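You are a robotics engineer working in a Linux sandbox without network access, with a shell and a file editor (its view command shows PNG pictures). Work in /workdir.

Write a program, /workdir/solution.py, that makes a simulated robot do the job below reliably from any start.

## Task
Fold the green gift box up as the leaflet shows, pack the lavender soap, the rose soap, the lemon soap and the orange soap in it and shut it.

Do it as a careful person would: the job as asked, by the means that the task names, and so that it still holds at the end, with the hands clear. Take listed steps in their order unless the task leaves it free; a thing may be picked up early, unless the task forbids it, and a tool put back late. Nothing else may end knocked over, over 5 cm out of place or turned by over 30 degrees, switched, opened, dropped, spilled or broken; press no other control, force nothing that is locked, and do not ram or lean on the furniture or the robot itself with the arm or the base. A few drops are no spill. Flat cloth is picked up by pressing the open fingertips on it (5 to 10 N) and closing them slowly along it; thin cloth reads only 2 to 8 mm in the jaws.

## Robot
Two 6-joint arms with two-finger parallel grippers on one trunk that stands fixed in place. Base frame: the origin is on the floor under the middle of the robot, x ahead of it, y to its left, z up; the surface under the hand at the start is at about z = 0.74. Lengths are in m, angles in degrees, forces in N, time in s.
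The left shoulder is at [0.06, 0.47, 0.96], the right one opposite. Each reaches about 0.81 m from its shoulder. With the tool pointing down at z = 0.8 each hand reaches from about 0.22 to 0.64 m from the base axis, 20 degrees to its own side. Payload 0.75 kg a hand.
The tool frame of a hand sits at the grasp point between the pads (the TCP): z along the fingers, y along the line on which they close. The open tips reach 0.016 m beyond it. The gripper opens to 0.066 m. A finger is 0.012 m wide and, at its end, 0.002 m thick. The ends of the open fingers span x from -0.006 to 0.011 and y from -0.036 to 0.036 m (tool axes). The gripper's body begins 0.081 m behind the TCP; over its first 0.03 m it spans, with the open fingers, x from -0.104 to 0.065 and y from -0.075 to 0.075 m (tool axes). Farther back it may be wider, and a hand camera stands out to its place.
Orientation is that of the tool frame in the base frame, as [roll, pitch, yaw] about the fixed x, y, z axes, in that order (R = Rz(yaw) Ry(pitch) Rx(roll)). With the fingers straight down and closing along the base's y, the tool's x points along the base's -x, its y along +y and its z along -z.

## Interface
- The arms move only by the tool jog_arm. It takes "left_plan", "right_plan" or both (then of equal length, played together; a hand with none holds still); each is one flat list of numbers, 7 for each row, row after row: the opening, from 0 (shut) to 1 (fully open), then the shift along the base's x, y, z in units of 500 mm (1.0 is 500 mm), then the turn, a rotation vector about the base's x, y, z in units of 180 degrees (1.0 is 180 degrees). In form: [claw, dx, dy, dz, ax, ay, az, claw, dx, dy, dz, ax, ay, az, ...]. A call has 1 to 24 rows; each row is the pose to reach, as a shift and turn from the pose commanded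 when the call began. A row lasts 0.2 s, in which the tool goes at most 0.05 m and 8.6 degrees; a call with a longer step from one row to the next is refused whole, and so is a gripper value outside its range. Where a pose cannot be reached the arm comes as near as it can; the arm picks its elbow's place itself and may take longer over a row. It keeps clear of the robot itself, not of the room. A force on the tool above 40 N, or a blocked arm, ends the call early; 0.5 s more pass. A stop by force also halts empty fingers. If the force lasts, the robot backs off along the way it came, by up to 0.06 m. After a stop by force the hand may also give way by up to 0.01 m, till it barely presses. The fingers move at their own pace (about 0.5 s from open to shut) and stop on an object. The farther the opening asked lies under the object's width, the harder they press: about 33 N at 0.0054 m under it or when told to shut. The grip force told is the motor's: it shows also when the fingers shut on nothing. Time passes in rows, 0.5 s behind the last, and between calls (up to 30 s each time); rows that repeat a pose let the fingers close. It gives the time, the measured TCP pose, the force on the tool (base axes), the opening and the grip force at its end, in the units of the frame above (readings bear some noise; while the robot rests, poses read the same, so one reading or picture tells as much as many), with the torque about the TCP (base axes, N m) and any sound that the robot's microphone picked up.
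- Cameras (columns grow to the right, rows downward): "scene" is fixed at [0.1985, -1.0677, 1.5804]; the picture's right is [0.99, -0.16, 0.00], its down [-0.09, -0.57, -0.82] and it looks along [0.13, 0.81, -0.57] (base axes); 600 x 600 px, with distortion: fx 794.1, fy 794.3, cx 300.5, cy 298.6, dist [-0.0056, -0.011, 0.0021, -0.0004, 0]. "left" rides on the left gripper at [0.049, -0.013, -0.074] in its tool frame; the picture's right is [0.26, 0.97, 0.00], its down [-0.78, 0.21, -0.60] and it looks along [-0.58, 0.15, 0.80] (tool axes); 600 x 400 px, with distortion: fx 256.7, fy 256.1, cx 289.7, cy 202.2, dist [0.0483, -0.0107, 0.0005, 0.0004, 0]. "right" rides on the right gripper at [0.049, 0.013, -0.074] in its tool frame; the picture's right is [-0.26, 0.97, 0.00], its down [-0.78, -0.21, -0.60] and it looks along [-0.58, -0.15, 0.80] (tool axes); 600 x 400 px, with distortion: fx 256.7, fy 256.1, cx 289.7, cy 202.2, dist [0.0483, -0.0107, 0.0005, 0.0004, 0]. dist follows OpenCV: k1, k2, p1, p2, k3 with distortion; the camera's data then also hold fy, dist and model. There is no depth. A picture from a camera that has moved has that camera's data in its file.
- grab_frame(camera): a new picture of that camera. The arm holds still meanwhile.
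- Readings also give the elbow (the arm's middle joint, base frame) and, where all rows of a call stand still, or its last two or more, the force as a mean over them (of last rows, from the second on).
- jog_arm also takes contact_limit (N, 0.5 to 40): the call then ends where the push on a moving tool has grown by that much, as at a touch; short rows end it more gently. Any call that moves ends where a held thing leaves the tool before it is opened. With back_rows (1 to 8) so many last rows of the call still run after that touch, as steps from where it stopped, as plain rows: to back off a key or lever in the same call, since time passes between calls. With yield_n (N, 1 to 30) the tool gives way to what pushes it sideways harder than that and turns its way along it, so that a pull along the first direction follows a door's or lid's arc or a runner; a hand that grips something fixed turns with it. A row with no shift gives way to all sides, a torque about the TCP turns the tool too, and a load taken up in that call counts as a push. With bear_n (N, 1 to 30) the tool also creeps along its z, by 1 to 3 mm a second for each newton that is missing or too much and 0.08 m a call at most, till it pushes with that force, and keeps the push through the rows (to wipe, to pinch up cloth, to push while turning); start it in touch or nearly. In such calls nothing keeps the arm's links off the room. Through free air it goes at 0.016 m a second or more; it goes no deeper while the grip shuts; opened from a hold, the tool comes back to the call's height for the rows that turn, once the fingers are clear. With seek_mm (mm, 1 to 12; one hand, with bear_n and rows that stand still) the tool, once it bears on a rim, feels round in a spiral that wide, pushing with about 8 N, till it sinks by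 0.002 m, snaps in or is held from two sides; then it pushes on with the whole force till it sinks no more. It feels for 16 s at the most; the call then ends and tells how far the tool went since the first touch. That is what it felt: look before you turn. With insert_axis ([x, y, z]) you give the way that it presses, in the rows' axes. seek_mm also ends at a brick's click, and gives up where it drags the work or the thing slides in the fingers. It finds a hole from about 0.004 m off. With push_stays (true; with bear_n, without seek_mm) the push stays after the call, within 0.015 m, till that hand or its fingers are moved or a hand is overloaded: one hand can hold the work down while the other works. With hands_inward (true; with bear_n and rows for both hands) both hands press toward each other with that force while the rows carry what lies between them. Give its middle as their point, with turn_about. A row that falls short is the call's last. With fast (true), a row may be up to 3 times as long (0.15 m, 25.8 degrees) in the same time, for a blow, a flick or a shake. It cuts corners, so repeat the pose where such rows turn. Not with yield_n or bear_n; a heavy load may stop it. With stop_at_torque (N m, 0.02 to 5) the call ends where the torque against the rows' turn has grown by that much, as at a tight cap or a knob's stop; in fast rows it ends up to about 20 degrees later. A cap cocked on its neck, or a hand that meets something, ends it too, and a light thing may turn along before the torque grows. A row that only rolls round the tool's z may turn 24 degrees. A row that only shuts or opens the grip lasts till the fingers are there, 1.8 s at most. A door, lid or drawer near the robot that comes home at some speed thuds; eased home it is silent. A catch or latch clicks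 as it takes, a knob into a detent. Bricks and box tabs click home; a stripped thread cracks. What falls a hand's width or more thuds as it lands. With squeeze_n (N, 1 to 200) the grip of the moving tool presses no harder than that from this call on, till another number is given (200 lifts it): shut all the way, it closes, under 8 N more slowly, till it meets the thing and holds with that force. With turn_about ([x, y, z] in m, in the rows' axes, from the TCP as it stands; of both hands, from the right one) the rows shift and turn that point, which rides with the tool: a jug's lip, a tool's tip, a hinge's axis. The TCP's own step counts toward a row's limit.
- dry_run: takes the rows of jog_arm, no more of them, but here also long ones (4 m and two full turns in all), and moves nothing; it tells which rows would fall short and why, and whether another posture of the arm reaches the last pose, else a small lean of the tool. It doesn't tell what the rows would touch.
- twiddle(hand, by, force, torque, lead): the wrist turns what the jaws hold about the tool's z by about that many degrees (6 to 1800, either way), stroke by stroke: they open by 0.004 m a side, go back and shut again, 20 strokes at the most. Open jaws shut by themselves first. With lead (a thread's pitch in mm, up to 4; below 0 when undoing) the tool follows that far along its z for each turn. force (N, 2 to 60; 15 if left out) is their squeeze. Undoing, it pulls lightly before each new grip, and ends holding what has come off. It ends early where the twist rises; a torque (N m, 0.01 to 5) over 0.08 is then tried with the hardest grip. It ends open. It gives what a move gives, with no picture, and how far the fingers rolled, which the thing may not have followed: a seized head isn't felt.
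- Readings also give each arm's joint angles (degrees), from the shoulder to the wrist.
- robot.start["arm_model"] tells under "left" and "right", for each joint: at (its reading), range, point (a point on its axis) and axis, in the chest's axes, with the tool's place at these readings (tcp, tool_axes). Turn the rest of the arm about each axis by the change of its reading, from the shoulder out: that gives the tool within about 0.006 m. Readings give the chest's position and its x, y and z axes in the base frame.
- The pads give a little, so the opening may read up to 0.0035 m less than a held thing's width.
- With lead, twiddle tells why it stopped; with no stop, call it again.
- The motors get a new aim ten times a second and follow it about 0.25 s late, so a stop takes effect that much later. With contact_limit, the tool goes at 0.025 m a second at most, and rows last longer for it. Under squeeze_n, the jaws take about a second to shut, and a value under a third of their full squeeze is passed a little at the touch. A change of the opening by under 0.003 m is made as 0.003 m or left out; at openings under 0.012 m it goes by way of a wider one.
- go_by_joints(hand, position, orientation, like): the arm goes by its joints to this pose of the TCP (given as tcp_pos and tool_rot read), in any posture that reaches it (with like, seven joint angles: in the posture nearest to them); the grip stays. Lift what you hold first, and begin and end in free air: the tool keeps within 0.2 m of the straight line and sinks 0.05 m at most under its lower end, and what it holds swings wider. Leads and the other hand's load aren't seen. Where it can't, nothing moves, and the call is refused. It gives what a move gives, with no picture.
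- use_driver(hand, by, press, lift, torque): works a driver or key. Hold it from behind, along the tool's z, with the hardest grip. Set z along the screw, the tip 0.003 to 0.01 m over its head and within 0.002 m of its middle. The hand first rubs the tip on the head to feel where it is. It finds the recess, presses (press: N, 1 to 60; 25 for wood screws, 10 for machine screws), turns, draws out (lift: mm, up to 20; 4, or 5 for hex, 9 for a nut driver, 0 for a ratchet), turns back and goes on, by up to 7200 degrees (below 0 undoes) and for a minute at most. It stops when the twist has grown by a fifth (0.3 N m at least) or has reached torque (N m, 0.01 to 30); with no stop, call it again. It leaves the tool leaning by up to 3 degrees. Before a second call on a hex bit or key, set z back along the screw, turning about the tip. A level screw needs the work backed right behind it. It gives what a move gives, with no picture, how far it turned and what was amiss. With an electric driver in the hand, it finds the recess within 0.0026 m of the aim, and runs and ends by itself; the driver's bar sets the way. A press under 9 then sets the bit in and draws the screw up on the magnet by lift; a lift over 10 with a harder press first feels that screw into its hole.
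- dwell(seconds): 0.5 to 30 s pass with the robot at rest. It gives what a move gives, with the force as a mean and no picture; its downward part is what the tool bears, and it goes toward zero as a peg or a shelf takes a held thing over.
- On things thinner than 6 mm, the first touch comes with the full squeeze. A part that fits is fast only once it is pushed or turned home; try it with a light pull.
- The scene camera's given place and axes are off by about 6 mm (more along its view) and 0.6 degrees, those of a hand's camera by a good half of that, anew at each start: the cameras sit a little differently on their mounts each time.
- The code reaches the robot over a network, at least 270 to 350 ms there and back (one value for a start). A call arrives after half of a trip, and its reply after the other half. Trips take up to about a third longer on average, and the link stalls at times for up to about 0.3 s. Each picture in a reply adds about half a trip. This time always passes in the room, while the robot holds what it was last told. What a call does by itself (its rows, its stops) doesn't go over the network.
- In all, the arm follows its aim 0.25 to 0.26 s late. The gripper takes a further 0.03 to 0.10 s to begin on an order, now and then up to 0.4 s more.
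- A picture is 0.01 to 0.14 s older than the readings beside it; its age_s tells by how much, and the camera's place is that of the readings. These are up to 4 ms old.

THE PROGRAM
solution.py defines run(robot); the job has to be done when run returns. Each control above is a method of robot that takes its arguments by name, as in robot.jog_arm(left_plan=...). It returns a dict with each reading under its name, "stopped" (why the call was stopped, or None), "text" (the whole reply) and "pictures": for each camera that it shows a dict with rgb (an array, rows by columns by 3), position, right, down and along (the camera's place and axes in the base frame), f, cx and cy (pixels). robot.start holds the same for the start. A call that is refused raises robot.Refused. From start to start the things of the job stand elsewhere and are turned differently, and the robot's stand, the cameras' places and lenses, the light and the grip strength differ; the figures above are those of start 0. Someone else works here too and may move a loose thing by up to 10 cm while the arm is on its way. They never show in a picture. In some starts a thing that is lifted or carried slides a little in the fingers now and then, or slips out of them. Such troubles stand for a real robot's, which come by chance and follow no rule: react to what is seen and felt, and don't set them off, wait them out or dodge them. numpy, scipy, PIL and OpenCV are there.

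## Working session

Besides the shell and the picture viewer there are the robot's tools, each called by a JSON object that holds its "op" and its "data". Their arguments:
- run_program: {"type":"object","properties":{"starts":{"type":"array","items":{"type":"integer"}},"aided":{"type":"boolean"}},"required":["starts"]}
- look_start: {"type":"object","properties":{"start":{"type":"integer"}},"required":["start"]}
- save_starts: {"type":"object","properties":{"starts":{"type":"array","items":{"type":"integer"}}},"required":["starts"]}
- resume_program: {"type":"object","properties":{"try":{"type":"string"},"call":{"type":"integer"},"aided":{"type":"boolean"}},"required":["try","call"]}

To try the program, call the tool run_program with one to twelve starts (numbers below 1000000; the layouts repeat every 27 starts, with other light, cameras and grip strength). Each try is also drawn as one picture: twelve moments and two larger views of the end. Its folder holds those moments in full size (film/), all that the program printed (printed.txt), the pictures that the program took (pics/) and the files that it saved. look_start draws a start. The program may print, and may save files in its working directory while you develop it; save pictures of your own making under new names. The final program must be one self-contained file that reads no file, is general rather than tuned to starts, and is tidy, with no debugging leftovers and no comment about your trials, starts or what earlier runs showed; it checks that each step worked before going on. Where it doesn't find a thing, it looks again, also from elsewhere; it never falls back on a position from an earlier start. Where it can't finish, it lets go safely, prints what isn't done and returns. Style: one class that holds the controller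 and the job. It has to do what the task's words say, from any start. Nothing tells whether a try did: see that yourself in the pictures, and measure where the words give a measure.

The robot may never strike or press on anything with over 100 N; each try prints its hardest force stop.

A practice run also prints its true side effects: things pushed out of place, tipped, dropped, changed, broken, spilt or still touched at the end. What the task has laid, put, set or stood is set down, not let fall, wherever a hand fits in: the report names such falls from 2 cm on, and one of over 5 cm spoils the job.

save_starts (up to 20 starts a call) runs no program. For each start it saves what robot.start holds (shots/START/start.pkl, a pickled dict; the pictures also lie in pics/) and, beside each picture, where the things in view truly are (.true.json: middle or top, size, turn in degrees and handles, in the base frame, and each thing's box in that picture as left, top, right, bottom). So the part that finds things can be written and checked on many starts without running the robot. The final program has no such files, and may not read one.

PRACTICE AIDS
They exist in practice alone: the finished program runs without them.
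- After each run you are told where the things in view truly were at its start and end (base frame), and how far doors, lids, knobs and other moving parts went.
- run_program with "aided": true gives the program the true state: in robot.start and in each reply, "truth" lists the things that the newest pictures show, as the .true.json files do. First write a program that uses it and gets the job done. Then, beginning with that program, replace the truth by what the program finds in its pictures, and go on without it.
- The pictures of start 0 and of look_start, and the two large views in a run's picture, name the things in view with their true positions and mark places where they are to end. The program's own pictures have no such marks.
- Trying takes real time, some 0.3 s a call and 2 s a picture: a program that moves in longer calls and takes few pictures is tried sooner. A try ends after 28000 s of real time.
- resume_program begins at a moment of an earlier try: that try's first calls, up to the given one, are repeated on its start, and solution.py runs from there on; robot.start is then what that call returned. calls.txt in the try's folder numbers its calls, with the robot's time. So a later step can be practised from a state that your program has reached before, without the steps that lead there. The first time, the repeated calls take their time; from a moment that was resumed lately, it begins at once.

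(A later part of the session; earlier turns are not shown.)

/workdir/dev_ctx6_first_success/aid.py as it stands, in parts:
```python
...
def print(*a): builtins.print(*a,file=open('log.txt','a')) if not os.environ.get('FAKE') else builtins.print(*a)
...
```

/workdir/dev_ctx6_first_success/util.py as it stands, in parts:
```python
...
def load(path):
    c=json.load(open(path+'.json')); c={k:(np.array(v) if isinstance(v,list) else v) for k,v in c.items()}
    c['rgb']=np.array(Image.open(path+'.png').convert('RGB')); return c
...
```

```bash
cd /workdir; cat dev/see.py dev/aid.py
```

```text
BOX = slice(0, 3)
OFFSET = {"left": slice(3, 9), "right": slice(9, 15)}
MOUNT = {"left": slice(15, 21), "right": slice(21, 27), "scene": slice(27, 33)}
SPREAD = np.r_[30, 30, 10, [1, 1, 1, 2.5, 2.5, 1.5] * 2, [2.5, 2.5, 2.5, 0.3, 0.3, 0.3] * 2, 5, 5, 8, 0.5, 0.5, 0.5]


class Sight:
    def digest(self, camera, picture):
        """A picture with what is needed of it: colours against the table's, and the card's outline."""
        image = cv2.GaussianBlur(picture["rgb"].astype(np.float32), (0, 0), 0.8)
        logs = np.log(image + 8)
        light = image.min(2)
        bright = light > np.percentile(light, 85)
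        tint = logs - logs[..., 1:2]
        tint -= np.median(tint[bright], 0)
        green = (tint[..., 0] < -0.3) & (tint[..., 2] < -0.1)
        green = ndimage.binary_opening(green, np.ones((3, 3)))
        bare = (np.abs(tint).max(2) < 0.13) & (light > 0.4 * np.median(light[bright]))
        red = image[..., 0]
        slope = np.dstack([cv2.Sobel(red, cv2.CV_32F, 1, 0), cv2.Sobel(red, cv2.CV_32F, 0, 1)]) / 8
        steep = np.linalg.norm(slope, axis=2)
        y, x = np.nonzero(ndimage.binary_dilation(green, iterations=4) & (steep > 4))
        at, normal = np.c_[x, y], slope[y, x] / steep[y, x, None]

        def beside(field, distance):
            return ndimage.map_coordinates(field.astype(np.float32), (at + distance * normal).T[::-1], order=1)

        before, peak, after = beside(steep, -1), steep[y, x], beside(steep, 1)
        keep = (peak > before) & (peak >= after) & (beside(bare, 4) > 0.6) & (beside(green, -4) > 0.6)
        at = (at + normal * (0.5 * (before - after) / (before - 2 * peak + after - 1e-6))[:, None])[keep]
        step = len(at) // 500 + 1
        view = dict(camera=camera, picture=picture, tint=tint, light=light, green=green, bare=bare)
        view["edges"] = self.rays(view, at[::step])[:, :2] * picture["f"]
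        view["normals"] = normal[keep][::step]
        brown = (tint[..., 0] - 1.7 * tint[..., 2] > 0.4) & (tint[..., 0] > -0.2) & (image[..., 0] > 0.15 * np.median(light[bright]))
        brown &= ~ndimage.maximum_filter(ndimage.minimum_filter(brown, 11), 19) & ndimage.maximum_filter(green, 11)
        at = np.argwhere(brown)[:, ::-1]
        view["cuts"] = self.rays(view, at[::len(at) // 300 + 1])[:, :2] * picture["f"]
        view["place"] = np.array(picture["position"]) * 1000
        view["axes"] = rot(log(np.c_[picture["right"], picture["down"], picture["along"]]))
        view["joints"] = self.joints(camera) if camera in HANDS else None
        return view

    def rays(self, view, pixels):
        picture = view["picture"]
        lens = np.array([[picture["f"], 0, picture["cx"]], [0, picture["fy"], picture["cy"]], [0, 0, 1]])
        if not len(pixels):
            return np.zeros((0, 3))
        flat = cv2.undistortPoints(np.asarray(pixels, float)[:, None], lens, np.array(picture["dist"], float))[:, 0]
        return np.c_[flat, np.ones(len(flat))]

    def camera(self, view, state):
        """Where the camera of a view truly was, and its axes."""
        mount = state[MOUNT[view["camera"]]]
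        place, axes = view["place"] + view["axes"] @ mount[:3], view["axes"] @ rot(np.radians(mount[3:]))
        if view["joints"] is not None:
            tcp, frame, _ = self.forward(view["camera"], view["joints"])
            true_tcp, true_frame, _ = self.forward(view["camera"], view["joints"] + np.radians(state[OFFSET[view["camera"]]]))
            turn = true_frame @ frame.T
            place, axes = true_tcp + turn @ (place - tcp), turn @ axes
        return place, axes

    def seen_from(self, view, state, angles):
        """Each panel's turn and shift in the camera's frame."""
        place, axes = self.camera(view, state)
        turn, shift = axes.T @ yawed(state[2]), axes.T @ ([*state[:2], TABLE] - place)
        return {name: (turn @ frame, turn @ origin + shift) for name, (frame, origin) in folded(angles).items()}

    def depths(self, panels, rays):
        """How far ahead each of a camera's rays meets the first panel."""
        first = np.full(len(rays), np.inf)
        for name, (frame, shift) in panels.items():
            planes = SLABS[name][0]
            normals = planes[:, :3] @ frame.T
            rate = normals @ rays.T
            depth = (planes[:, 3] + normals @ shift)[:, None] / (rate + 1e-12)
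            enter, leave = np.where(rate < 0, depth, 0).max(0), np.where(rate < 0, np.inf, depth).min(0)
            first = np.minimum(first, np.where(enter < leave, enter, np.inf))
        return first

    def covered(self, panels, rays):
        return self.depths(panels, rays) < np.inf

    def lines(self, view, panels, kind):
        """The panels' outline (kind 1) or cut faces (kind 2) as a camera would see them: owner, point, pixel, normal."""
        focus = view["picture"]["f"]
        owners = np.concatenate([np.full(len(SLABS[name][kind]), k) for k, name in enumerate(panels)])
        rim = np.vstack([SLABS[name][kind] for name in panels])
        points, ways = self.moved(panels, owners, rim[:, :3]), self.moved(panels, owners, rim[:, :3] + rim[:, 3:])
        keep = points[:, 2] > 0.45 * np.linalg.norm(points, axis=1)
        owners, rim, points, rays, ways = owners[keep], rim[keep], points[keep], (points / points[:, 2:])[keep], (ways / ways[:, 2:])[keep]
        normals = np.cross(ways - rays, [0, 0, 1])
        normals /= np.linalg.norm(normals, axis=1)[:, None] + 1e-12
        if kind == 1:
            ahead, behind = (self.covered(panels, rays + normals * sign * 0.25 / focus) for sign in (1, -1))
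            normals[ahead] *= -1
            keep = ahead != behind
        else:
            keep = self.depths(panels, rays) > points[:, 2] - 2
        return owners[keep], rim[keep, :3], rays[keep, :2] * focus, normals[keep, :2]

    def matches(self, view, panels, scale):
        """Pairs the edges and cut faces in a picture with the nearest ones of the panels."""
        found = []
        for kind, seen, facing, worth in ((1, view["edges"], view["normals"], 1), (2, view["cuts"], 0 * view["cuts"], 0.4)):
            owners, points, pixels, normals = self.lines(view, panels, kind)
            if len(pixels) and len(seen):
                stretch = (15 + 2 * scale) * (kind == 1)
                apart, nearest = cKDTree(np.c_[pixels, stretch * normals]).query(np.c_[seen, stretch * facing])
                found.append((seen, owners[nearest], points[nearest], normals[nearest],
                              worth * (apart < 10 + 3 * scale), np.full(len(seen), scale + 2.0 * (kind == 2))))
        return [np.concatenate(part) for part in zip(*found)]

    def moved(self, panels, owners, points):
        frames, shifts = (np.array(part)[owners] for part in zip(*panels.values()))
        return np.einsum("nij,nj->ni", frames, points) + shifts

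    def fit(self, views, loose, scales=(25, 12, 6, 3, 1.5, 1, 1)):
        """Fits the box's place, the arms' and cameras' errors and the loose creases to the outlines seen."""
        size = len(self.state)
        prior = np.r_[self.state, [self.angles.get(name, 0) for name in loose]]
        trust = block_diag(np.linalg.inv(self.doubt), np.diag([spread ** -2.0 for spread in loose.values()]).reshape(len(loose), len(loose)))

        def panels(view, values):
            return self.seen_from(view, values, {**self.angles, **dict(zip(loose, values[size:]))})

        values = prior.copy()
        for scale in np.repeat(scales, 2):
            known, pull, agreed = trust.copy(), trust @ (prior - values), 0
            for view in views:
                matches = self.matches(view, panels(view, values), scale)
                if not matches:
                    continue
                seen, owners, points, normals, worth, width = matches

                def miss(trial):
                    at = self.moved(panels(view, trial), owners, points)
                    return np.sum((seen - at[:, :2] / at[:, 2:] * view["picture"]["f"]) * normals, 1)

                error, slopes = miss(values), np.zeros((len(seen), len(values)))
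                indices = np.arange(len(values))
                for k in np.r_[indices[BOX], indices[MOUNT[view["camera"]]], indices[OFFSET.get(view["camera"], slice(0))], indices[size:]]:
                    slopes[:, k] = (error - miss(values + 0.02 * (indices == k))) / 0.02
                weight = worth / (1 + (error / width) ** 2) ** 2 / (12 * min(scale, 3) ** 2)
                known += slopes.T @ (slopes * weight[:, None])
                pull += slopes.T @ (error * weight)
                agreed += np.sum((np.abs(error) < 1.5 * width) & (worth > 0))
            values += np.linalg.solve(known, pull)
        doubt = np.linalg.inv(known)
        return values[:size], doubt[:size, :size], dict(zip(loose, values[size:])), agreed

    def feel(self, hand, point, height):
        """Takes in that a point of a hand, given in its tool frame, is at a known height."""
        tcp, frame, jacobian = self.forward(hand, self.joints(hand) + np.radians(self.state[OFFSET[hand]]))
        slope = np.zeros(len(self.state))
        slope[OFFSET[hand]] = np.radians(jacobian[2] + np.cross(jacobian[3:].T, frame @ point)[:, 2])
        gain = self.doubt @ slope / (slope @ self.doubt @ slope + 0.5 ** 2)
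        miss = height - (tcp + frame @ point)[2]
        self.state = self.state + gain * miss
        self.doubt = self.doubt - np.outer(gain, slope @ self.doubt)
        return miss

    def misfit(self, views, state, angles):
        """The share of the card's pixels that a state and crease angles do not explain."""
        wrong = total = 1
        for view in views:
            y, x = np.nonzero((view["green"] | view["bare"])[::5, ::5])
            green = view["green"][y * 5, x * 5]
            covered = self.covered(self.seen_from(view, state, angles), self.rays(view, np.c_[x, y] * 5))
            wrong, total = wrong + np.sum(green != covered), total + np.sum(green | covered)
        return wrong / total

    def grab(self, camera):
        return self.digest(camera, self.robot.grab_frame(camera=camera)["pictures"][camera])

    def look(self, cameras, guesses=({},), spread=12, moved=8):
        """Finds the box anew, and the creases named in the guesses, starting from each guess in turn."""
        views = [self.grab(camera) for camera in cameras]
        self.doubt[BOX, BOX] += np.diag([moved, moved, moved / 4]) ** 2
        self.doubt[3:15, 3:15] += np.eye(12) * 0.05 ** 2
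        before, results = self.angles, []
        for guess in guesses:
            self.angles = {**before, **guess}
            loose = {name: 6 for name, angle in before.items() if angle > 3 and name not in self.locked}
            state, doubt, angles, agreed = self.fit(views, {**loose, **dict.fromkeys(guess, spread)})
            results.append((self.misfit(views, state, {**before, **angles}), state, doubt, {**before, **angles}, agreed))
        self.wrong, self.state, self.doubt, self.angles, self.agreed = min(results, key=lambda result: result[0])
import json,builtins,pickle,glob,os
def print(*a): builtins.print(*a,file=open('log.txt','a')) if not os.environ.get('FAKE') else builtins.print(*a)
np.set_printoptions(precision=0,suppress=True,linewidth=200)
OFFS={7:{'left':[.3,1.1,-1.3,-2.8,2.2,-.5],'right':[.2,-.2,.5,.8,-1.2,-1.2]},0:{'left':[1,-1.5,1.1,-1,-2.3,.7],'right':[2.2,.8,-.3,-4.8,-1.3,-1.7]}}
VERB=0
def short(n): return ''.join(w[0] for w in n.split())
def vec(v): return ','.join('%d'%round(x) for x in v)
class Aid(Job):
    def truth(s):
        T={t['name'][15:]:t for t in s.reading['truth'] if 'gift' in t['name']}
        ang=dict(getattr(s,'tang',{})); ang.update({k:t['now'] for k,t in T.items() if 'now' in t}); s.tang=ang
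        F=folded(ang); A=[];B=[]
        if len(T)<4: return s.box,ang,None
        for k,t in T.items():
            if 'pivot' in t and k in('front wall','back wall','left side','right side','lid','lid flap','inner wall'):
                R,sh=F[k]; A.append((R@[*PANELS[k][1],0]+sh)[:2]); B.append(np.array(t['pivot'][:2])*1000)
        if '' in T: A.append([0,0]); B.append(np.array(T['']['centre'][:2])*1000)
        A=np.array(A)@[1,1j]; B=np.array(B)@[1,1j]; r=np.sum((B-B.mean())*np.conj(A-A.mean())); r/=abs(r); c=B.mean()-r*A.mean()
        return np.array([c.real,c.imag,np.degrees(np.angle(r))]),ang,T.get('',{}).get('tilt')
    def look(s,cams,guesses=({},),**k):
        pre=(s.state.copy(),s.doubt.copy(),dict(s.angles),set(s.locked)); s.pics=[]
        Job.look(s,cams,guesses,**k)
        box,ang,tilt=s.truth(); s.kept=getattr(s,'kept',0)+1
        pickle.dump(dict(cams=cams,pics=s.pics,guesses=guesses,k=k,pre=pre,read={k:v for k,v in s.reading.items() if k not in('pictures','text')},truth=(box,ang,tilt)),open('v%03d.pkl'%s.kept,'wb')); s.pics=[]
        print('LOOK',s.kept,vec(s.box),'err',vec(s.box-box),'n',s.agreed,'wrong %.2f'%s.wrong,' '.join(f'{short(k)}={s.angles.get(k,0):.0f}/{ang.get(k,0):.0f}' for k in PANELS if k not in s.locked and max(abs(s.angles.get(k,0)),abs(ang.get(k,0)))>3),'tilt %s'%tilt if tilt else '')
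    def digest(s,cam,pic):
        s.pics=getattr(s,'pics',[])[-3:]+[pic]; return Job.digest(s,cam,pic)
    def angs(s,a): return ' '.join(f'{short(k)}={v:.0f}' for k,v in a.items() if abs(v)>1)
    def note(s,tag,h,finger=0):
        if os.environ.get('FAKE'): return
        box,ang,tilt=s.truth(); old=getattr(s,'noted',{}); ch={k:v for k,v in ang.items() if abs(v-old.get(k,0))>.9}; s.noted={**old,**ch}
        g,Rg=s.target(h); p,R=s.tool(h); o=[h[0].upper(),vec(finger()) if finger else vec((s.tip(h)-[*box[:2],TABLE])@yawed(box[2])),'lag',vec((p-g)@yawed(box[2]))]
        if s.force[OTHER[h]].any(): o+=['H',vec((s.tip(OTHER[h])-[*box[:2],TABLE])@yawed(box[2]))]
        F=[np.linalg.norm(s.reading[k+'_wrist_force']) for k in HANDS]
        if max(F)>33 or VERB: o+=['F',vec(np.array(s.reading[h+'_wrist_force'])@yawed(box[2])),vec(F)]
        print('  ',tag,*o,'dbox',vec(np.r_[(box[:2]-s.box[:2])@yawed(box[2])[:2,:2],box[2]-s.box[2]]),' '.join(f'{short(k)}={v:.0f}' for k,v in ch.items()),'tilt %s'%tilt if tilt else '')
    def snap(s,*cams):
        for c in cams or ('scene',): s.robot.grab_frame(camera=c)
class Ear:
    def __init__(s,r): s.r=r; s.start=r.start; s.Refused=r.Refused
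    def __getattr__(s,n):
        def f(**k):
            r=getattr(s.r,n)(**k)
            odd={k:v for k,v in r.items() if not k.startswith(('left','right','chest','time','truth','text','pictures','stopped','taken','stops'))}
            if odd: print('      HEARD',n,str(odd)[:200])
            return r
        return f
def run(robot):
    robot=Ear(robot)
    if robot.start['time_s']>0:
        f=max(glob.glob('/workdir/runs/*/st_%.1f.pkl'%robot.start['time_s'])); s=Aid.__new__(Aid); s.__dict__=pickle.load(open(f,'rb')); s.robot=robot; s.reading=robot.start; s.locked=getattr(s,'locked',set())
    else:
        s=Aid(robot); s.stage=0
        s.state[BOX]=s.truth()[0]
    for f in s.stages()[s.stage:LAST]:
        print('==',f.__name__)
        try: f()
        except Exception:
            import traceback; print(traceback.format_exc()[-700:]); break
        s.stage+=1; s.snap(); s.reading=robot.dwell(seconds=.5)
        print('== saved',s.stage,'t',s.reading['time_s'])
        pickle.dump({k:v for k,v in s.__dict__.items() if k not in('robot','reading')},open('st_%.1f.pkl'%s.reading['time_s'],'wb'))
```

```bash
cd /workdir; cat dev/job.py
```

```text
YAW = 8.0
SHOULDER = {"left": np.array([60, 470.0]), "right": np.array([60, -470.0])}
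OTHER = {"left": "right", "right": "left"}


def sin(degrees):
    return np.sin(np.radians(degrees))


def cos(degrees):
    return np.cos(np.radians(degrees))


class Job(Motion, Sight):
    def world(self, points, box=None):
        x, y, yaw = self.box if box is None else box
        return np.asarray(points, float) @ yawed(yaw).T + [x, y, TABLE]

    def local(self, points):
        return (np.asarray(points, float) - [*self.box[:2], TABLE]) @ yawed(self.box[2])

    def place(self, point, heading, side=0, back=0, opening=0, finger=0):
        """The pose that puts the end of a finger on a point."""
        frame = yawed(heading) @ DOWN @ rot([np.radians(side), 0, 0]) @ rot([0, -np.radians(back), 0])
        rise = np.array([0, 0, 4.5 * abs(sin(back))])
        return point + rise - frame @ [3.5, finger * opening / 2, 16], frame, opening

    def pose(self, point, heading, *lean, **grip):
        return self.place(self.world(point), self.box[2] + heading, *lean, **grip)

    def natural(self, hand, point, least=10):
        """A pose for the shut fingertips that leans toward the hand's shoulder as far as the reach asks."""
        way = point[:2] - SHOULDER[hand]
        back = np.degrees(np.arcsin(np.clip((np.linalg.norm(way) - 565) / 216, sin(least), 0.7)))
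        return self.place(point, np.degrees(np.arctan2(way[1], way[0])), 0, back)

    def tip(self, hand, finger=0):
        tcp, frame = self.tool(hand)
        return tcp + frame @ [3.5, finger * self.reading[hand + "_width"] * 500, 16]

    def raised(self, pose, height):
        tcp, frame, opening = pose
        return np.array([*tcp[:2], max(tcp[2], TABLE + height)]), frame, opening

    def above(self, hand, pose, height=110):
        """The way up from where a hand is and over to above a pose."""
        return [self.raised((*self.target(hand), self.opening[hand]), height), self.raised(pose, height)]

    def rest(self, *hands):
        spots = {"left": ([300, 230, TABLE + 150], -40), "right": ([300, -250, TABLE + 150], 40)}
        self.move({hand: self.above(hand, self.place(np.array(spots[hand][0]), spots[hand][1], opening=OPEN), 120) for hand in hands}, pace=40)

    def wait(self, seconds):
        self.reading = self.robot.dwell(seconds=seconds)

    def press(self, poses, force):
        """Sets fingertips down on the card and presses on it."""
        self.move({hand: self.above(hand, pose) + [self.shifted(pose, 25)] for hand, pose in poses.items()}, pace=30)
        self.move({hand: [pose] for hand, pose in poses.items()}, pace=7, free=False)
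        self.bear(force, *poses)
        for hand in poses:
            self.touch(hand, 3)

    def shifted(self, pose, height):
        return (pose[0] + [0, 0, height], *pose[1:])

    def bear(self, force, *hands):
        self.move({}, forces={hand: np.array([0, 0, -force]) for hand in hands}, free=False)

    def touch(self, hand, height):
        """Takes in that the lowest corner of a hand's fingers rests on a surface."""
        half, frame = self.reading[hand + "_width"] * 500, self.tool(hand)[1]
        corners = np.array([(x, sign * (half + 2), 16) for x in (-1, 8) for sign in (1, -1)])
        self.feel(hand, corners[np.argmin(corners @ frame[2])], TABLE + height)

    def release(self, *hands):
        poses = {hand: (*self.tool(hand), self.opening[hand]) for hand in hands}
        self.move({hand: [pose] for hand, pose in poses.items()}, forces=dict.fromkeys(hands, np.zeros(3)), free=False)
        self.move({hand: [self.shifted(pose, by) for by in (3, 12, 40)] for hand, pose in poses.items()}, pace=10, free=False)

    def slide(self, goal, spots):
        """Slides the box to a pose under both hands' fingertips."""
        start = self.box.copy()
        self.press({hand: self.natural(hand, self.world(spot)) for hand, spot in spots.items()}, 8)
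        self.note("pressed", "left")
        count = int(np.abs((goal - start) * [1, 1, 3]).max() / 12) + 1
        boxes = [start + (goal - start) * k / count for k in range(1, count + 1)]
        self.move({hand: [self.natural(hand, self.world(spot, box)) for box in boxes] for hand, spot in spots.items()}, free=False)
        self.note("slid", "left")
        self.box[:] = goal
        self.release(*spots)

    def hold(self, hand, spot, lean, force=20):
        """Pins the box under a hand's shut fingertips."""
        self.press({hand: self.pose((*spot, 3), *lean)}, force)

    def draw(self, hand, shift):
        """Draws the box along under the fingertips that pin it."""
        force, start, (tcp, frame) = self.force[hand], self.tip(hand)[:2], self.target(hand)
        pull = np.array([*(3 * shift / np.linalg.norm(shift)), -10])
        self.move({hand: [(tcp + [*shift, 0], frame, 0)]}, pace=8, free=False, forces={hand: pull})
        self.move({}, free=False, forces={hand: force})
        self.box[:2] += self.tip(hand)[:2] - start

    def spot(self, name, point):
        """Where a point of the blank is now, in the box's frame."""
        frame, shift = folded(self.angles)[name]
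        return frame @ [*point, 0] + shift

    def beside(self, name, hand, heading, back, shift=0):
        """For work at a crease: poses of the outer fingertip by its distance out from the crease, its height and its
        lean away from it; and where that fingertip is in the same terms."""
        hinge, way = (np.array(vector, float) for vector in PANELS[name][1:3])
        hinge, outer = hinge + shift * way, np.sign(way @ [-sin(heading), cos(heading)])

        def pose(out, z, lean, opening=OPEN, finger=1):
            return self.pose((*(hinge + out * way), z), heading, outer * lean, back, opening=opening, finger=finger * outer)

        def where(finger=1):
            tip = self.local(self.tip(hand, finger * outer))
            return np.array([(tip[:2] - hinge) @ way, tip[2] - 4.5 * abs(sin(back))])
        return pose, where

    def pry(self, name, width, lifter, pose, where, force, height):
        """Drags the free edge of a flat panel up by friction, so far that its crease keeps it off the table."""
        holder, up = OTHER[lifter], np.array([0, 0, 1.0])
        for _ in range(4):
            self.move({lifter: self.above(lifter, pose(width + 10, 50, 6), 50) + [pose(width + 10, 50, 6)]}, pace=30)
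            self.look([lifter])
            out = yawed(self.box[2]) @ [*PANELS[name][2], 0]
            self.move({lifter: [pose(width + 8, 8, 6)]}, pace=12, free=lifter)
            self.move({lifter: [pose(width + 5, 0, 6), pose(width, 0, 6)]}, pace=4, free=False, forces={lifter: -2 * up})
            self.move({}, free=False, forces={lifter: -3 * up - force * out, holder: -20 * up + 0.5 * force * out})
            self.note("preload", lifter, where)
            edge, top = where(), 0
            if abs(edge[0] - width) < 12:
                self.box[:2] += (edge[0] + 3 - width) * out[:2]
                for z in np.arange(1, 14) * height / 5:
                    angle = np.degrees(np.arcsin(min(z, top + height / 4) / width))
                    along, across = cos(angle) * out + sin(angle) * up, cos(angle) * up - sin(angle) * out
                    self.move({lifter: [pose(width * cos(angle) - 3, z, 6 + angle / 4)]}, pace=4, free=False, forces={lifter: 90 / width * across - force * along})
                    self.note(round(z), lifter, where)
                    tip = where() - [0, min(edge[1], 2)]
                    if np.linalg.norm(tip) < 0.85 * width - 3:
                        break
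                    top = tip[1]
                    if top > height:
                        break
            clear = max(where()[1], top) + 6
            self.move({lifter: [pose(width + 12, clear, 14)]}, pace=10, free=False, forces={lifter: 0 * up, holder: -20 * up})
            if top > 0.82 * height:
                return
        raise RuntimeError(f"the {name} does not come off the table")

    def fold_up(self, name, width, lifter, heading, back, holder_lean, most, first=None, then=None, seconds=20):
        """Lifts a panel off the table and folds it over while the other hand pins its neighbour."""
        hinge, way = (np.array(vector, float) for vector in PANELS[name][1:3])
        (pose, where), holder = self.beside(name, lifter, heading, back), OTHER[lifter]
        self.hold(holder, hinge - 103 * way, holder_lean)
        if first is not None:
            self.draw(holder, first - self.box[:2])
        self.pry(name, width, lifter, pose, where, 16, 0.4 * width)
        self.move({lifter: [pose(width + 9, 8, 14), pose(width + 6, -2, 14), pose(width - 11, -2, 16)]}, pace=6, free=False)
        self.note("under", lifter, where)
        low = [(width - 22, 3), (width - 30, 9), (width - 38, 14), (3, 0.42 * width), (-6, 0.46 * width)]
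        self.move({lifter: [pose(out, z, lean) for (out, z), lean in zip(low, (17, 20, 23, 26, 29))]}, pace=6, free=False,
                  forces={holder: yawed(self.box[2]) @ [*(4 * way), -20]})
        self.note("up", lifter, where)
        radius = 0.62 * width
        arc = [pose(radius * cos(angle), 1.5 + radius * sin(angle), min(36, angle / 4), max(45, 100 - angle / 3)) for angle in np.linspace(120, most, 4)]
        self.move({lifter: arc}, pace=6, free=False, forces={holder: np.array([0, 0, -18.0])})
        self.note("arc", lifter, where)
        self.wait(seconds)
        self.note("held", lifter, where)
        self.move({lifter: arc[-2::-1] + [pose(0, radius + 5, 26), pose(22, width - 5, 20), pose(25, width + 30, 14)]}, pace=10, free=False)
        self.look([lifter], [{name: angle} for angle in (85, 45, 10)])
        if then is not None:
            self.draw(holder, then - self.box[:2])
        self.release(holder)

    def fold_front(self):
        """Raises the front wall, and rolls the wall top and the inner wall over the ears until the tabs are home."""
        (pose, where), creases = self.beside("front wall", "right", 0, 0), ["front wall", "wall top", "inner wall"]
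        self.hold("left", (-5, 35), (0, 38, 0))
        self.pry("inner wall", 70, "right", *self.beside("inner wall", "right", 0, 0, -23.5), 14, 43)
        self.move({"right": [pose(116, 25, 48), pose(114, 8, 48), pose(110, -1, 48)]}, pace=12, free=False)
        for out, z, lean in ((85, -1, 49), (72, 0, 50), (58, 0, 50), (42, 2, 50), (37, 13, 48), (32, 22, 45), (25, 30, 40), (13, 37, 30), (0, 39, 22), (-10, 40, 20)):
            self.move({"right": [pose(out, z, lean)]}, pace=8, free=False)
            self.note((out, z), "right", where)
        self.move({"right": [pose(20, 45, 30), pose(55, 55, 30), pose(75, 80, 30), pose(80, 110, 35), pose(80, 95, 35, 55, -1)]}, pace=14, free=False)
        rise = [pose(80, 50, 35, 55, -1)] + [pose(84 * cos(angle), 84 * sin(angle), 35, 55, -1) for angle in (50, 65, 80)]

        def roll(turn):
            lean, ahead = np.interp(turn, (90, 135, 180), (35, 22, 0)), 4 * min(turn / 90, 1)
            out = -6.75 * sin(turn / 2) - 35 * sin(turn) + 1.5 * cos(turn)
            z = 49.75 + 6.75 * cos(turn / 2) + 35 * cos(turn) + 1.5 * sin(turn)
            gap = 55 if turn < 100 else (np.interp(turn, (140, 180), (10, 2)) - out) / cos(lean)
            return pose(out - ahead, z - ahead * sin(turn) * 2, lean, gap, -1)
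        self.move({"right": rise + [roll(turn) for turn in (5, 30, 55, 75)]}, pace=8, free=False)
        self.note("creased", "right", lambda: where(-1))
        self.wait(5)
        self.move({"right": [roll(turn) for turn in (55, 30)] + [pose(20, 90, 35, 55, -1), pose(70, 90, 35, 55, -1)]}, pace=12, free=False)
        self.note("off", "right", lambda: where(-1))
        self.release("left")
        self.angles.update({"front wall": 52, "wall top": 28, "inner wall": 5})
        frame = self.pose((0, 0, 0), -90, 0, 58)[1]
        def astride(z, opening):
            return self.world((0, 73.2, z)) - frame @ [19, 0, -34], frame, opening
        self.move({"left": self.above("left", astride(80, OPEN), 110) + [astride(80, OPEN)]}, pace=25, free="left")
        self.look(["left"], moved=4)
        self.move({"left": [astride(52, OPEN)]}, pace=6, free=False)
        self.note("on ears", "left")
        self.bear(12, "left")
        self.note("bear", "left")
        self.move({"left": [astride(48, 48)]}, pace=6, free=False)
        self.note("closed", "left")
        self.snap("scene", "left")
        self.move({"right": [pose(70, 55, 35, 55, -1)] + rise[1:]}, pace=8, free=False)
        self.move({"right": [roll(turn) for turn in (5, 30, 55, 75, 95, 115, 130)]}, pace=8, free=False)
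        self.note("rolled", "right", lambda: where(-1))
        self.move({"right": [pose(-36, 14, 20, 46, -1), pose(-28, 7, 15, 34, -1)]}, pace=6, free=False)
        self.note("low", "right", lambda: where(-1))

    def seat_tabs(self):
        pose, where = self.beside("front wall", "right", 0, 10)
        def go(*poses, down=0, **options):
            try:
                self.move({"right": list(poses)}, pace=6, free=False, forces={"right": np.array([0, 0, -down])}, **options)
            except Stopped:
                pass
            self.note((round(self.reading["right_width"] * 1000, 1), self.reading["right_gripper_force"]), "right", lambda: where(-1))
        go(pose(-28, 6, 0, 36, -1), pose(-28, 6, -15, 42, -1))
        go(pose(-9, 11, -15, 0, 0))
        go(pose(-4, 13, 0, 0, 0))
        go(pose(-4, 14, 0, 0, 0), down=4, squeeze_n=11)
        go(pose(-4, 4, 0, 0, 0), down=13)
        go(pose(-4, 8, 0, 30, 0), pose(-4, 80, 0, 30, 0), squeeze_n=200)
        self.release("left")
        self.rest(*HANDS)
        self.angles.update(dict.fromkeys(["front wall", "wall top", "inner wall", "left side", "right side", "left front ear", "right front ear"], 90))
        self.locked = {name for name in self.angles if self.angles[name] == 90}
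        self.look(HANDS)
        frame = self.pose((0, 0, 0), 90, 0, 60)[1]
        down = self.world((0, -71, 52)) - frame @ [13, 0, -8], frame, 0
        self.move({"right": self.above("right", down) + [self.shifted(down, 20)]}, pace=25)
        self.move({"right": [down]}, pace=6, free=False)
        self.bear(14, "right")
        self.note("pressed", "right")
        self.release("right")
        self.rest(*HANDS)

    def at(self, name, point, into, opening, finger=0, **angles):
        """The pose that puts a fingertip on a point of a panel, with the fingers along a direction in it, one on each face."""
        frame, shift = folded({**self.angles, **angles})[name]
        across = np.array([0, 0, -1.0])
        axes = yawed(self.box[2]) @ frame @ np.c_[np.cross(across, into), across, into]
        return self.world(frame @ point + shift) - axes @ [3.5, finger * opening / 2, 16], axes, opening

    def grasp(self, hand, back=0):
        """Takes the tray by its front wall, and gives the poses of that grip by its height and opening."""
        def grip(z, opening):
            return self.pose((0, -72.5, z), 0, 0, back, opening=opening)
        self.move({hand: self.above(hand, grip(75, OPEN), 90) + [grip(75, OPEN)]}, pace=30)
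        self.look([hand], moved=4)
        self.move({hand: [grip(60, 40), grip(22, 40)]}, pace=12)
        self.move({hand: [grip(22, 0)]}, free=False)
        self.note(("grip", self.reading[hand + "_width"]), hand)
        return grip

    def carry(self, goal):
        """Slides the tray to a pose by its front wall, and keeps it pressed to the table there."""
        start, way = self.box.copy(), []
        for share in (0.25, 0.5, 0.75, 1):
            self.box[:] = start + share * (goal - start)
            way.append(self.pose((0, -72.5, 22), 0, 0, 10))
        self.move({"right": way}, pace=15, free=False, forces={"right": np.zeros(3)})
        self.bear(8, "right")

    def let_go(self, hand):
        tcp, frame = self.tool(hand)
        self.move({hand: [(tcp, frame, 0)]}, free=False, forces={hand: np.zeros(3)})
        self.move({hand: [(tcp, frame, 40)]}, free=False)
        self.move({hand: [(tcp + [0, 0, 50], frame, 40)]}, pace=15, free=False)

    def raise_back(self):
        """Folds the back wall by rolling the tray over onto it and back, while the lid lies on the table."""
        def rolled(angle):
            (tcp, frame, _), hinge = grip(22, 0), self.world((0, 76.5, 1.5))
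            turn = rot(-np.radians(angle) * yawed(self.box[2])[:, 0])
            return hinge + turn @ (tcp - hinge), turn @ frame, 0
        self.hold("left", (0, 15), (0, 12, 0), 12)
        self.draw("left", (400, 105) - self.box[:2])
        self.release("left")
        grip = self.grasp("left")
        for angles in ((10, 20, 30), (40, 50, 60), (70, 80, 92)):
            self.move({"left": [rolled(angle) for angle in angles]}, pace=15, free=False)
            self.snap()
            self.note(angles, "left")
        self.bear(6, "left")
        self.wait(15)
        self.snap()
        self.note("held", "left")
        self.move({"left": [rolled(angle) for angle in range(80, -1, -10)]}, pace=15, free=False, forces={"left": np.zeros(3)})
        self.move({"left": [grip(22, 40)]}, free=False)
        self.move({"left": [grip(70, 40)]}, pace=15, free=False)
        self.angles.update({"back wall": 55, "lid": 3})
        self.move({"left": [self.pose((-170, -60, 130), 0, opening=OPEN)]}, pace=30)
        self.look(HANDS, [{"back wall": angle} for angle in (55, 30, 5)], moved=8)

    def fold_wing(self, side):
        name, sign, rest = side + " lid wing", 1 if side == "right" else -1, self.angles["back wall"]
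        into = np.array([-sign * sin(35), -cos(35), 0])

        def grip(angle, opening, back=0):
            return self.at(name, [sign * 110, 234, 0] - back * into, into, opening, **{name: angle, "back wall": rest + np.interp(angle, (95, 150), (2, 15))})
        self.move({"left": [grip(0, 45, 50)]}, pace=25, free="left")
        self.look(["left"], moved=2)
        rest = self.angles["back wall"]
        self.move({"left": [grip(0, 45, 40), grip(0, 45)]}, pace=10, free=False)
        self.move({"left": [grip(0, 0)]}, free=False)
        self.note(("grip", round(self.reading["left_width"] * 1000, 1)), "left")
        for angles in ((20, 40, 60, 80, 100, 120), (135,), (145,), (152,), (160,)):
            self.move({"left": [grip(angle, 0) for angle in angles]}, pace=15, free=False)
            self.snap("left")
            self.note((angles, round(self.reading["left_width"] * 1000, 1)), "left")
        self.wait(20)
        self.snap()
        self.move({"left": [grip(angle, 0) for angle in (140, 120, 102)]}, pace=15, free=False)
        self.move({"left": [grip(102, 24)]}, free=False)
        self.move({"left": [grip(100, 24, 50)]}, pace=12, free=False)
        self.move({"left": [grip(80, OPEN, 70)]}, pace=20, free="left")
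        self.look(["left"], [{name: 95}], moved=2)

    def fold_flap(self):
        into, rest = np.array([0, -1.0, 0]), self.angles["back wall"]

        def grip(angle, opening, back=0):
            return self.at("lid flap", [0, 283 + back, 0], into, opening, **{"lid flap": angle, "back wall": rest - np.interp(angle, (60, 100), (0, 8))})
        self.move({"left": [grip(0, 45, 55)]}, pace=25, free="left")
        self.look(["left"], moved=2)
        rest = self.angles["back wall"]
        self.move({"left": [grip(0, 45, 40), grip(0, 45)]}, pace=10, free=False)
        self.move({"left": [grip(0, 0)]}, free=False)
        self.note(("grip", round(self.reading["left_width"] * 1000, 1)), "left")
        self.move({"left": [grip(angle, 0) for angle in (20, 40, 60, 80, 100)]}, pace=15, free=False)
        self.snap("left")
        self.note("rolled", "left")
        self.move({"left": [grip(angle, 0) for angle in (80, 55)]}, pace=15, free=False)
        self.move({"left": [grip(55, 30)]}, free=False)
        self.move({"left": [grip(55, 30, 45), grip(20, OPEN, 70)]}, pace=15, free=False)
        self.look(["left"], [{"lid flap": 55}], moved=2)

    def pack(self, name, spot):
        centre, yaw = {"lavender": ((302, -336), -40), "rose": ((541, -190), -144), "lemon": ((372, -245), -47), "orange": ((435, -343), -50)}[name]
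        yaw = (yaw + 90) % 180 - 90

        def at(z, opening):
            return self.place(np.array([*centre, TABLE + z]), yaw, opening=opening)
        self.move({"right": self.above("right", at(60, OPEN), 100) + [at(60, OPEN)]}, pace=35, free="right")
        self.move({"right": [at(6, OPEN)]}, pace=12, free="right")
        self.move({"right": [at(6, 0)]}, free=False, squeeze_n=15)
        self.note(("soap", round(self.reading["right_width"] * 1000, 1)), "right")
        self.move({"right": [at(30, 0), at(90, 0), self.pose((*spot, 85), 0)]}, pace=30, free=False)
        self.move({"right": [self.pose((*spot, 8), 0)]}, pace=10, free=False)
        self.note("down", "right")
        self.move({"right": [self.pose((*spot, 8), 0, opening=46)]}, free=False, squeeze_n=200)
        self.move({"right": [self.pose((*spot, 90), 0, opening=46)]}, pace=15, free=False)
        self.snap("right")

    def on_lid(self, wall, lid, along, height=-1.5):
        frame, shift = folded({"back wall": wall, "lid": lid})["lid"]
        return frame @ [0, 124.75 + along, height] + shift

    def shut(self):
        def push(wall, lid, along, lean=45):
            return self.pose(self.on_lid(wall, lid, along, -3.5), 0, lean, opening=60, finger=-1)

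        def stop(v, z):
            return self.pose((0, v, z), 90, 0, 45)
        rest = self.angles["back wall"]
        self.move({"right": self.above("right", stop(-95, 60), 80) + [stop(-95, 20)],
                   "left": [push(rest, 0, 240, 50), push(rest - 12, 0, 190, 60)]}, pace=25)
        self.move({"right": [stop(-81, 18)], "left": [push(rest - 10, 0, 118, 62)]}, pace=12, free=False)
        for step in ((60, 2, 112, 55), (80, 4, 100), (88, 4, 42), (90, 20, 42), (90, 40, 42), (90, 52, 42), (90, 62, 42)):
            self.move({"left": [push(*step)]}, pace=10, free=False)
            self.snap()
            self.note(step, "left", lambda: self.local(self.tip("left", -1))[1:])
        self.angles.update({"back wall": 90, "lid": 58})

        def cup(lid, flap, lift=0):
            upper = self.on_lid(90, lid, 112, -1.5 - lift)
            lower = self.on_lid(90, lid, 143 + 22 * cos(flap) + 1.5 * sin(flap), 22 * sin(flap) - 1.5 * cos(flap) - lift)
            gap = (upper - lower)[1:]
            return self.pose(upper, 0, -np.degrees(np.arctan2(gap[1], gap[0])), opening=np.linalg.norm(gap), finger=1)
        self.move({"right": [stop(-130, 40), stop(-150, 150), cup(55, 45, 25)]}, pace=25, free="right")
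        self.snap("scene", "right")
        for step in ((62, 45), (69, 50), (70, 80), (70, 112), (76, 110), (80, 105)):
            self.move({"right": [cup(*step)]}, pace=6, free=False)
            self.snap()
            self.note(step, "right", lambda: self.local(self.tip("right", -1))[1:])
        for lid, lean, opening in ((80, 0, 60), (85, 15, 50), (90, 15, 50)):
            self.move({"right": [self.pose(self.on_lid(90, lid, 120), 0, lean, opening=opening, finger=1)]}, pace=6, free=False)
            self.snap()
            self.note(lid, "right")
        self.bear(10, "right")
        self.snap()
        self.note("pressed", "right")
        self.wait(10)
        tcp, frame = self.tool("left")
        self.move({"left": [(tcp - 40 * frame[:, 2], frame, 60)]}, pace=10, free=False)
        self.release("right")
        self.rest(*HANDS)
        self.snap("scene", "left", "right")
        self.note("off", "right")
        self.wait(20)
        self.snap("scene", "left", "right")
        self.note("later", "right")

    def fold_ears(self, end):
        """Turns the two front or back ears in, pushing low down so that the sides stay upright."""
        hand, way, radius, most = ("right", -1, 46, 135) if end == "front" else ("left", 1, 43, 140)
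        holder = OTHER[hand]
        self.hold(holder, (0, -100 * way), (0, -25 * way, 0), force=15)
        for side, sign in (("right", 1), ("left", -1)):
            def push(angle, z=None):
                share = np.clip(angle / 150, 0, 1)
                point = (sign * (89 - radius * sin(angle)), way * (73.2 + radius * cos(angle)), z or np.interp(angle, (75, 150), (15, 9)))
                return self.pose(point, -90 * way, sign * way * (8 - 23 * share), 18 + 8 * share, opening=OPEN - 56 * share, finger=sign * way)
            self.move({hand: self.above(hand, push(-35, 80), 90)}, pace=30, free=hand)
            self.look([hand], moved=4)
            self.move({hand: [push(-35, 60), push(-35)]}, pace=15, free=hand)
            self.move({hand: [push(angle) for angle in np.linspace(-15, most, 12)]}, pace=8, free=False)
            self.note("in", hand)
            self.wait(10)
            self.move({hand: [push(angle) for angle in (120, 100, 80, 55)] + [push(50, 80)]}, pace=10, free=False)
            self.note("back", hand)
            self.angles[f"{side} {end} ear"] = 85
            if end == "back":
                nudge = [self.pose((sign * u, 55, z), -90, sign * 12, 18, opening=OPEN, finger=sign) for u, z in ((112, 80), (112, 32), (83, 32), (105, 32), (105, 80))]
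                self.move({hand: nudge}, pace=15, free=False)
                self.note("nudged", hand)
        self.release(holder)
        self.look([hand], moved=4)

    def stages(self):
        def begin():
            for hand in HANDS:
                self.anchor(hand, self.forward(hand, self.joints(hand))[0] + [0, 20 * (hand == "left"), 20], DOWN)
            self.rest(*HANDS)
            self.look(HANDS)
            goal = np.array([355, 30, YAW])
            for _ in range(3):
                self.slide(goal, {"left": (0, 170, 3), "right": (0, -150, 3)})
                self.rest(*HANDS)
                self.look(HANDS, moved=15)
                if (np.abs(self.box - goal) < [10, 10, 3]).all():
                    break
        def far():
            self.fold_up("right side", 48.5, "left", -90, 22, (-12, -19, 21), 168)
            self.rest(*HANDS)
        def near():
            self.fold_up("left side", 48.5, "right", 90, 20, (42, 0, -21), 168, (405, 20), (390, 10))
            self.rest(*HANDS)
        def ears():
            if self.box[0] > 405:
                self.hold("left", (0, 0), (0, 0, 0))
                self.draw("left", (390, 10) - self.box[:2])
                self.release("left")
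                self.rest(*HANDS)
                self.look(HANDS)
            self.fold_ears("front")
            self.rest(*HANDS)
            self.fold_ears("back")
            self.rest(*HANDS)
        def front():
            self.fold_front()
        def seat():
            self.seat_tabs()
        def back():
            self.raise_back()
        def wing1():
            self.hold("left", (0, 0), (0, 15, 12), 12)
            self.draw("left", (370, 30) - self.box[:2])
            self.release("left")
            self.move({"left": [self.pose((0, 100, 200), 0, 30, 0), self.pose((0, 230, 210), 0, 35, 0, opening=45)]}, pace=30)
            self.grasp("right", 10)
            self.carry(np.array([320, 40, 15]))
            self.fold_wing("right")
        def wing2():
            self.move({"left": [self.pose((0, 230, 230), 0, 30, 0, opening=45)]}, pace=30, free="left")
            self.carry(np.array([305, 50, -33]))
            self.move({"left": [self.pose((-60, 250, 200), 0, 35, 0, opening=45)]}, pace=30, free="left")
            self.fold_wing("left")
        def flap():
            self.move({"left": [self.pose((0, 230, 240), 0, 30, 0, opening=45)]}, pace=30, free="left")
            self.carry(np.array([360, -35, 8]))
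            self.fold_flap()
            self.let_go("right")
        def pack():
            for name, spot in (("lavender", (36, 30)), ("rose", (-36, 30)), ("lemon", (36, -24)), ("orange", (-36, -24))):
                self.pack(name, spot)
            self.look(HANDS, moved=4)
        def shut():
            self.shut()
        return [begin, far, near, ears, front, seat, back, wing1, wing2, flap, pack, shut]
```

```bash
cd /workdir; python3 - <<'E'
import json
t=json.load(open('shots/3/pics/000_right.true.json'))
print(t.keys())
for x in t['things']:
    if 'gift' not in x['name'] or x['name'].endswith('box'): print(x)
E
cat dev/s2.py; cat dev/s1.py; cat dev/fake.py; cat dev/last.sh; cat dev/util.py; ls runs | tail -5
```

```text
dict_keys(['time_s', 'things'])
{'name': 'green gift box', 'centre': [0.367, 0.095, 0.741], 'size': [0.173, 0.153, 0.003], 'yaw': -11.0, 'tilt': 0, 'foot_top_z': [0.74, 0.743], 'box': [549, -6, 607, 25]}
{'name': 'lavender soap', 'centre': [0.344, -0.185, 0.749], 'size': [0.06, 0.04, 0.018], 'yaw': 20.0, 'tilt': 0, 'foot_top_z': [0.74, 0.758], 'box': [381, -2, 429, 28]}
{'name': 'rose soap', 'centre': [0.301, -0.284, 0.749], 'size': [0.06, 0.04, 0.018], 'yaw': 114.0, 'tilt': 0, 'foot_top_z': [0.74, 0.758], 'box': [292, 0, 315, 12]}
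{'name': 'lemon soap', 'centre': [0.482, -0.189, 0.749], 'size': [0.06, 0.04, 0.018], 'yaw': -23.0, 'tilt': 0, 'foot_top_z': [0.74, 0.758], 'box': [383, 83, 422, 112]}
{'name': 'orange soap', 'centre': [0.436, -0.355, 0.749], 'size': [0.06, 0.04, 0.018], 'yaw': -120.0, 'tilt': 0, 'foot_top_z': [0.74, 0.758], 'box': [263, 91, 307, 129]}
import os,sys,types,json; os.environ['FAKE']='1'
for f in ('motion','geo','see','job','aid'): exec(open(f'dev/{f}.py').read())
np.set_printoptions(precision=2)
import collections; D=collections.defaultdict(list); tiles=[]
for n in range(27):
    st=pickle.load(open(f'shots/{n}/start.pkl','rb')); s=Job(types.SimpleNamespace(start=st))
    for cam in ('right','left','scene'):
        v=s.digest(cam,st['pictures'][cam])
        for t in json.load(open(f'shots/{n}/pics/000_{cam}.true.json'))['things']:
            if 'soap' not in t['name']: continue
            l,tp,r,b=t['box'] if 'box' in t else t['box_px']
            T=v['tint'][max(tp,0):b,max(l,0):r].reshape(-1,3); L=v['light'][max(tp,0):b,max(l,0):r].ravel()
            m=(np.abs(T).max(1)>.2)&~((T[:,0]<-.3)&(T[:,2]<-.1))&(st['pictures'][cam]['rgb'][max(tp,0):b,max(l,0):r].max(2).ravel()>70)
            if m.sum()>150: D[t['name']].append(np.median(T[m],0)[[0,2]])
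            if cam=='right' and len(tiles)<24 and r-l>45 and n%2==0:
                c=st['pictures'][cam]['rgb'][max(0,(tp+b)//2-45):,max(0,(l+r)//2-45):][:90,:90]
                if c.shape[:2]==(90,90): tiles.append(cv2.resize(c,(180,180),interpolation=cv2.INTER_CUBIC))
for k,a in D.items(): a=np.array(a); print(k,len(a),a.mean(0),a.min(0),a.max(0),'ang',np.percentile(np.degrees(np.arctan2(a[:,1],a[:,0])),[0,50,100]))
tiles=tiles[:len(tiles)//8*8]; cv2.imwrite('dev/v.png',np.vstack([np.hstack(tiles[i:i+8]) for i in range(0,len(tiles),8)])[...,::-1])
import pickle,itertools,types
exec(open('dev/motion.py').read()); exec(open('dev/geo.py').read()); exec(open('dev/check.py').read())
np.set_printoptions(precision=0,suppress=True,linewidth=200)
class S(Motion):
    def world(s,P): return np.asarray(P,float)@yawed(s.box[2]).T+[s.box[0],s.box[1],TABLE]
    def pose(s,point,heading,side=0,back=0,opening=0,finger=0):
        R=yawed(s.box[2]+heading)@DOWN@rot([np.radians(side),0,0])@rot([0,-np.radians(back),0])
        return s.world(point)-R@[3.5,finger*opening/2,16],R,opening
s=S(types.SimpleNamespace(start=pickle.load(open('shots/7/start.pkl','rb'))))
def IK(h,p): return s.inverse(h,p[0],p[1],s.joints(h))
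def ev(seq):
    o={}
    for poses,ang in seq:
        qs={h:IK(h,p) for h,p in poses.items()}
        if any(q is None for q in qs.values()): return None
        for k,v in clear(s,poses,ang,qs).items(): o[k]=min(o.get(k,999),round(v))
    return o
def score(o): return -99 if o is None else min(v*(1.5 if 'reach' in k or 'body' in k or 'plat' in k or 'j5' in k else 1) for k,v in o.items())
if __name__=='__main__':
  for sg,box,L,H,pre in ((1,(350,30,0),'left','right',{}),(-1,(395,0,0),'right','left',{'right side':83})):
    s.box=box; name='right side' if sg>0 else 'left side'; res=[]
    for la in (15,25):
      for hu,hv,hd,sd,bk in itertools.product((0,-20),(0,-20),(-90,-45,0,45,90),(-25,0,25),(-15,0,15,30)):
        Lp=lambda a,z,lo:s.pose((sg*(86.5+a),0,z),-90*sg,lo,la,66,1)
        Hp=lambda du:s.pose((sg*(hu+du),sg*hv,3),hd,sd,bk)
        o=ev([({L:Lp(50,0,6),H:Hp(0)},pre),({L:Lp(60,0,20),H:Hp(0)},pre),({L:Lp(0,38,15),H:Hp(0)},{**pre,name:90}),({L:Lp(-25,25,15),H:Hp(-25)},{**pre,name:135})])
        res.append((score(o),la,hu,hv,hd,sd,bk,o))
    for r in sorted(res,key=lambda r:-r[0])[:8]: print(r)
import os,sys,types; os.environ['FAKE']='1'
for f in ('motion','geo','see','check','job','aid'): exec(open(f'dev/{f}.py').read())
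class Fake(Aid):
    def joints(s,h): return s.goal[h] if h in s.goal else Motion.joints(s,h)
    def learn(s,h): pass
    def wait(s,t): pass
    def snap(s,*a): pass
    def anchor(s,h,p,R): s.goal[h]=s.aim[h]=s.inverse(h,p,R,s.joints(h))
    def play(s,steps,o):
        for h in steps[0]: s.aim[h]=steps[-1][h][0]; s.reading[h+'_width']=steps[-1][h][1]/1000
    def look(s,h,g=({},),**k): s.angles.update(g[0]); s.flush('look')
    def touch(s,*a): pass
    def flush(s,tag):
        if s.worst: print('  ',tag,{k:v for k,v in s.worst.items() if v[0]<(25 if k=='hh' else 15)})
        s.worst={}
    def move(s,ways,pace=22,free=True,**o):
        rows={h:s.trace(h,w,pace) for h,w in ways.items()}; n=max(map(len,rows.values()),default=1)
        fr=sys._getframe(1)
        for k in sorted(set(range(0,n,2))|{n-1}):
            st={h:rows[h][min(k,len(rows[h])-1)] if h in rows else (s.goal[h],s.opening[h]) for h in HANDS}
            for key,v in clear(s,{h:(*s.forward(h,q)[:2],w) for h,(q,w) in st.items()},s.angles,{h:q for h,(q,w) in st.items()}).items():
                if v<s.worst.get(key,[999])[0]: s.worst[key]=(round(v),fr.f_lineno)
        for h in rows:
            for q,w in rows[h]:
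                m=np.degrees(np.minimum(q-s.chain[h]['limits'][:,0],s.chain[h]['limits'][:,1]-q))
                if m.min()<s.worst.get(h[0]+'lim',[999])[0]: s.worst[h[0]+'lim']=(round(m.min()),int(m.argmin()),fr.f_lineno)
        Motion.move(s,ways,pace,free,**o)
AFTER={'far':{'right side':83},'near':{'left side':83},'ears':{f'{a} {b} ear':83 for a in HANDS for b in('front','back')},'front':{'front wall':90,'wall top':90,'inner wall':90},'back':{'back wall':40,'lid':0}}
s=Fake(types.SimpleNamespace(start=pickle.load(open('shots/7/start.pkl','rb')))); s.box[:]=np.array([328,10,-23.]); s.angles={}; s.worst={}
first=sys.argv[1] if len(sys.argv)>1 else None; real=clear
for f in s.stages():
    if first==f.__name__: first=None
    clear=real if first is None else (lambda *a:{})
    if first is None: print('==',f.__name__)
    f(); s.flush('end'); s.angles.update(AFTER.get(f.__name__,{}))
cd /workdir; d=${2:-$(ls -d runs/* | tail -1)}; echo $d; cut -c1-${1:-200} $d/log.txt; for t in $(grep '== saved' $d/log.txt | awk '{print $5}'); do grep " $(printf %.1f $t) s dwell" $d/calls.txt; done
import numpy as np, cv2, json, pickle
from PIL import Image
def load(path):
    c=json.load(open(path+'.json')); c={k:(np.array(v) if isinstance(v,list) else v) for k,v in c.items()}
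    c['rgb']=np.array(Image.open(path+'.png').convert('RGB')); return c
def proj(c,P):
    d=np.asarray(P,float)-c['position']; z=d@c['along']; x=d@c['right']/z; y=d@c['down']/z
    k1,k2,p1,p2,k3=c['dist']; r2=x*x+y*y; f=1+k1*r2+k2*r2*r2+k3*r2**3
    xd=x*f+2*p1*x*y+p2*(r2+2*x*x); yd=y*f+p1*(r2+2*y*y)+2*p2*x*y
    return np.stack([c['f']*xd+c['cx'],c['fy']*yd+c['cy']],-1)
def ortho(c,ctr,yaw,xr,yr,res,z=0.743):
    xs=np.arange(xr[0],xr[1],res); ys=np.arange(yr[1],yr[0],-res); X,Y=np.meshgrid(xs,ys)
    a=np.radians(yaw); P=np.stack([ctr[0]+X*np.cos(a)-Y*np.sin(a),ctr[1]+X*np.sin(a)+Y*np.cos(a),0*X+z],-1)
    uv=proj(c,P).astype(np.float32)
    return cv2.remap(c['rgb'],uv[...,0],uv[...,1],cv2.INTER_CUBIC)
049_start7
050_start7
051_start7
052_start7
053_start7
```

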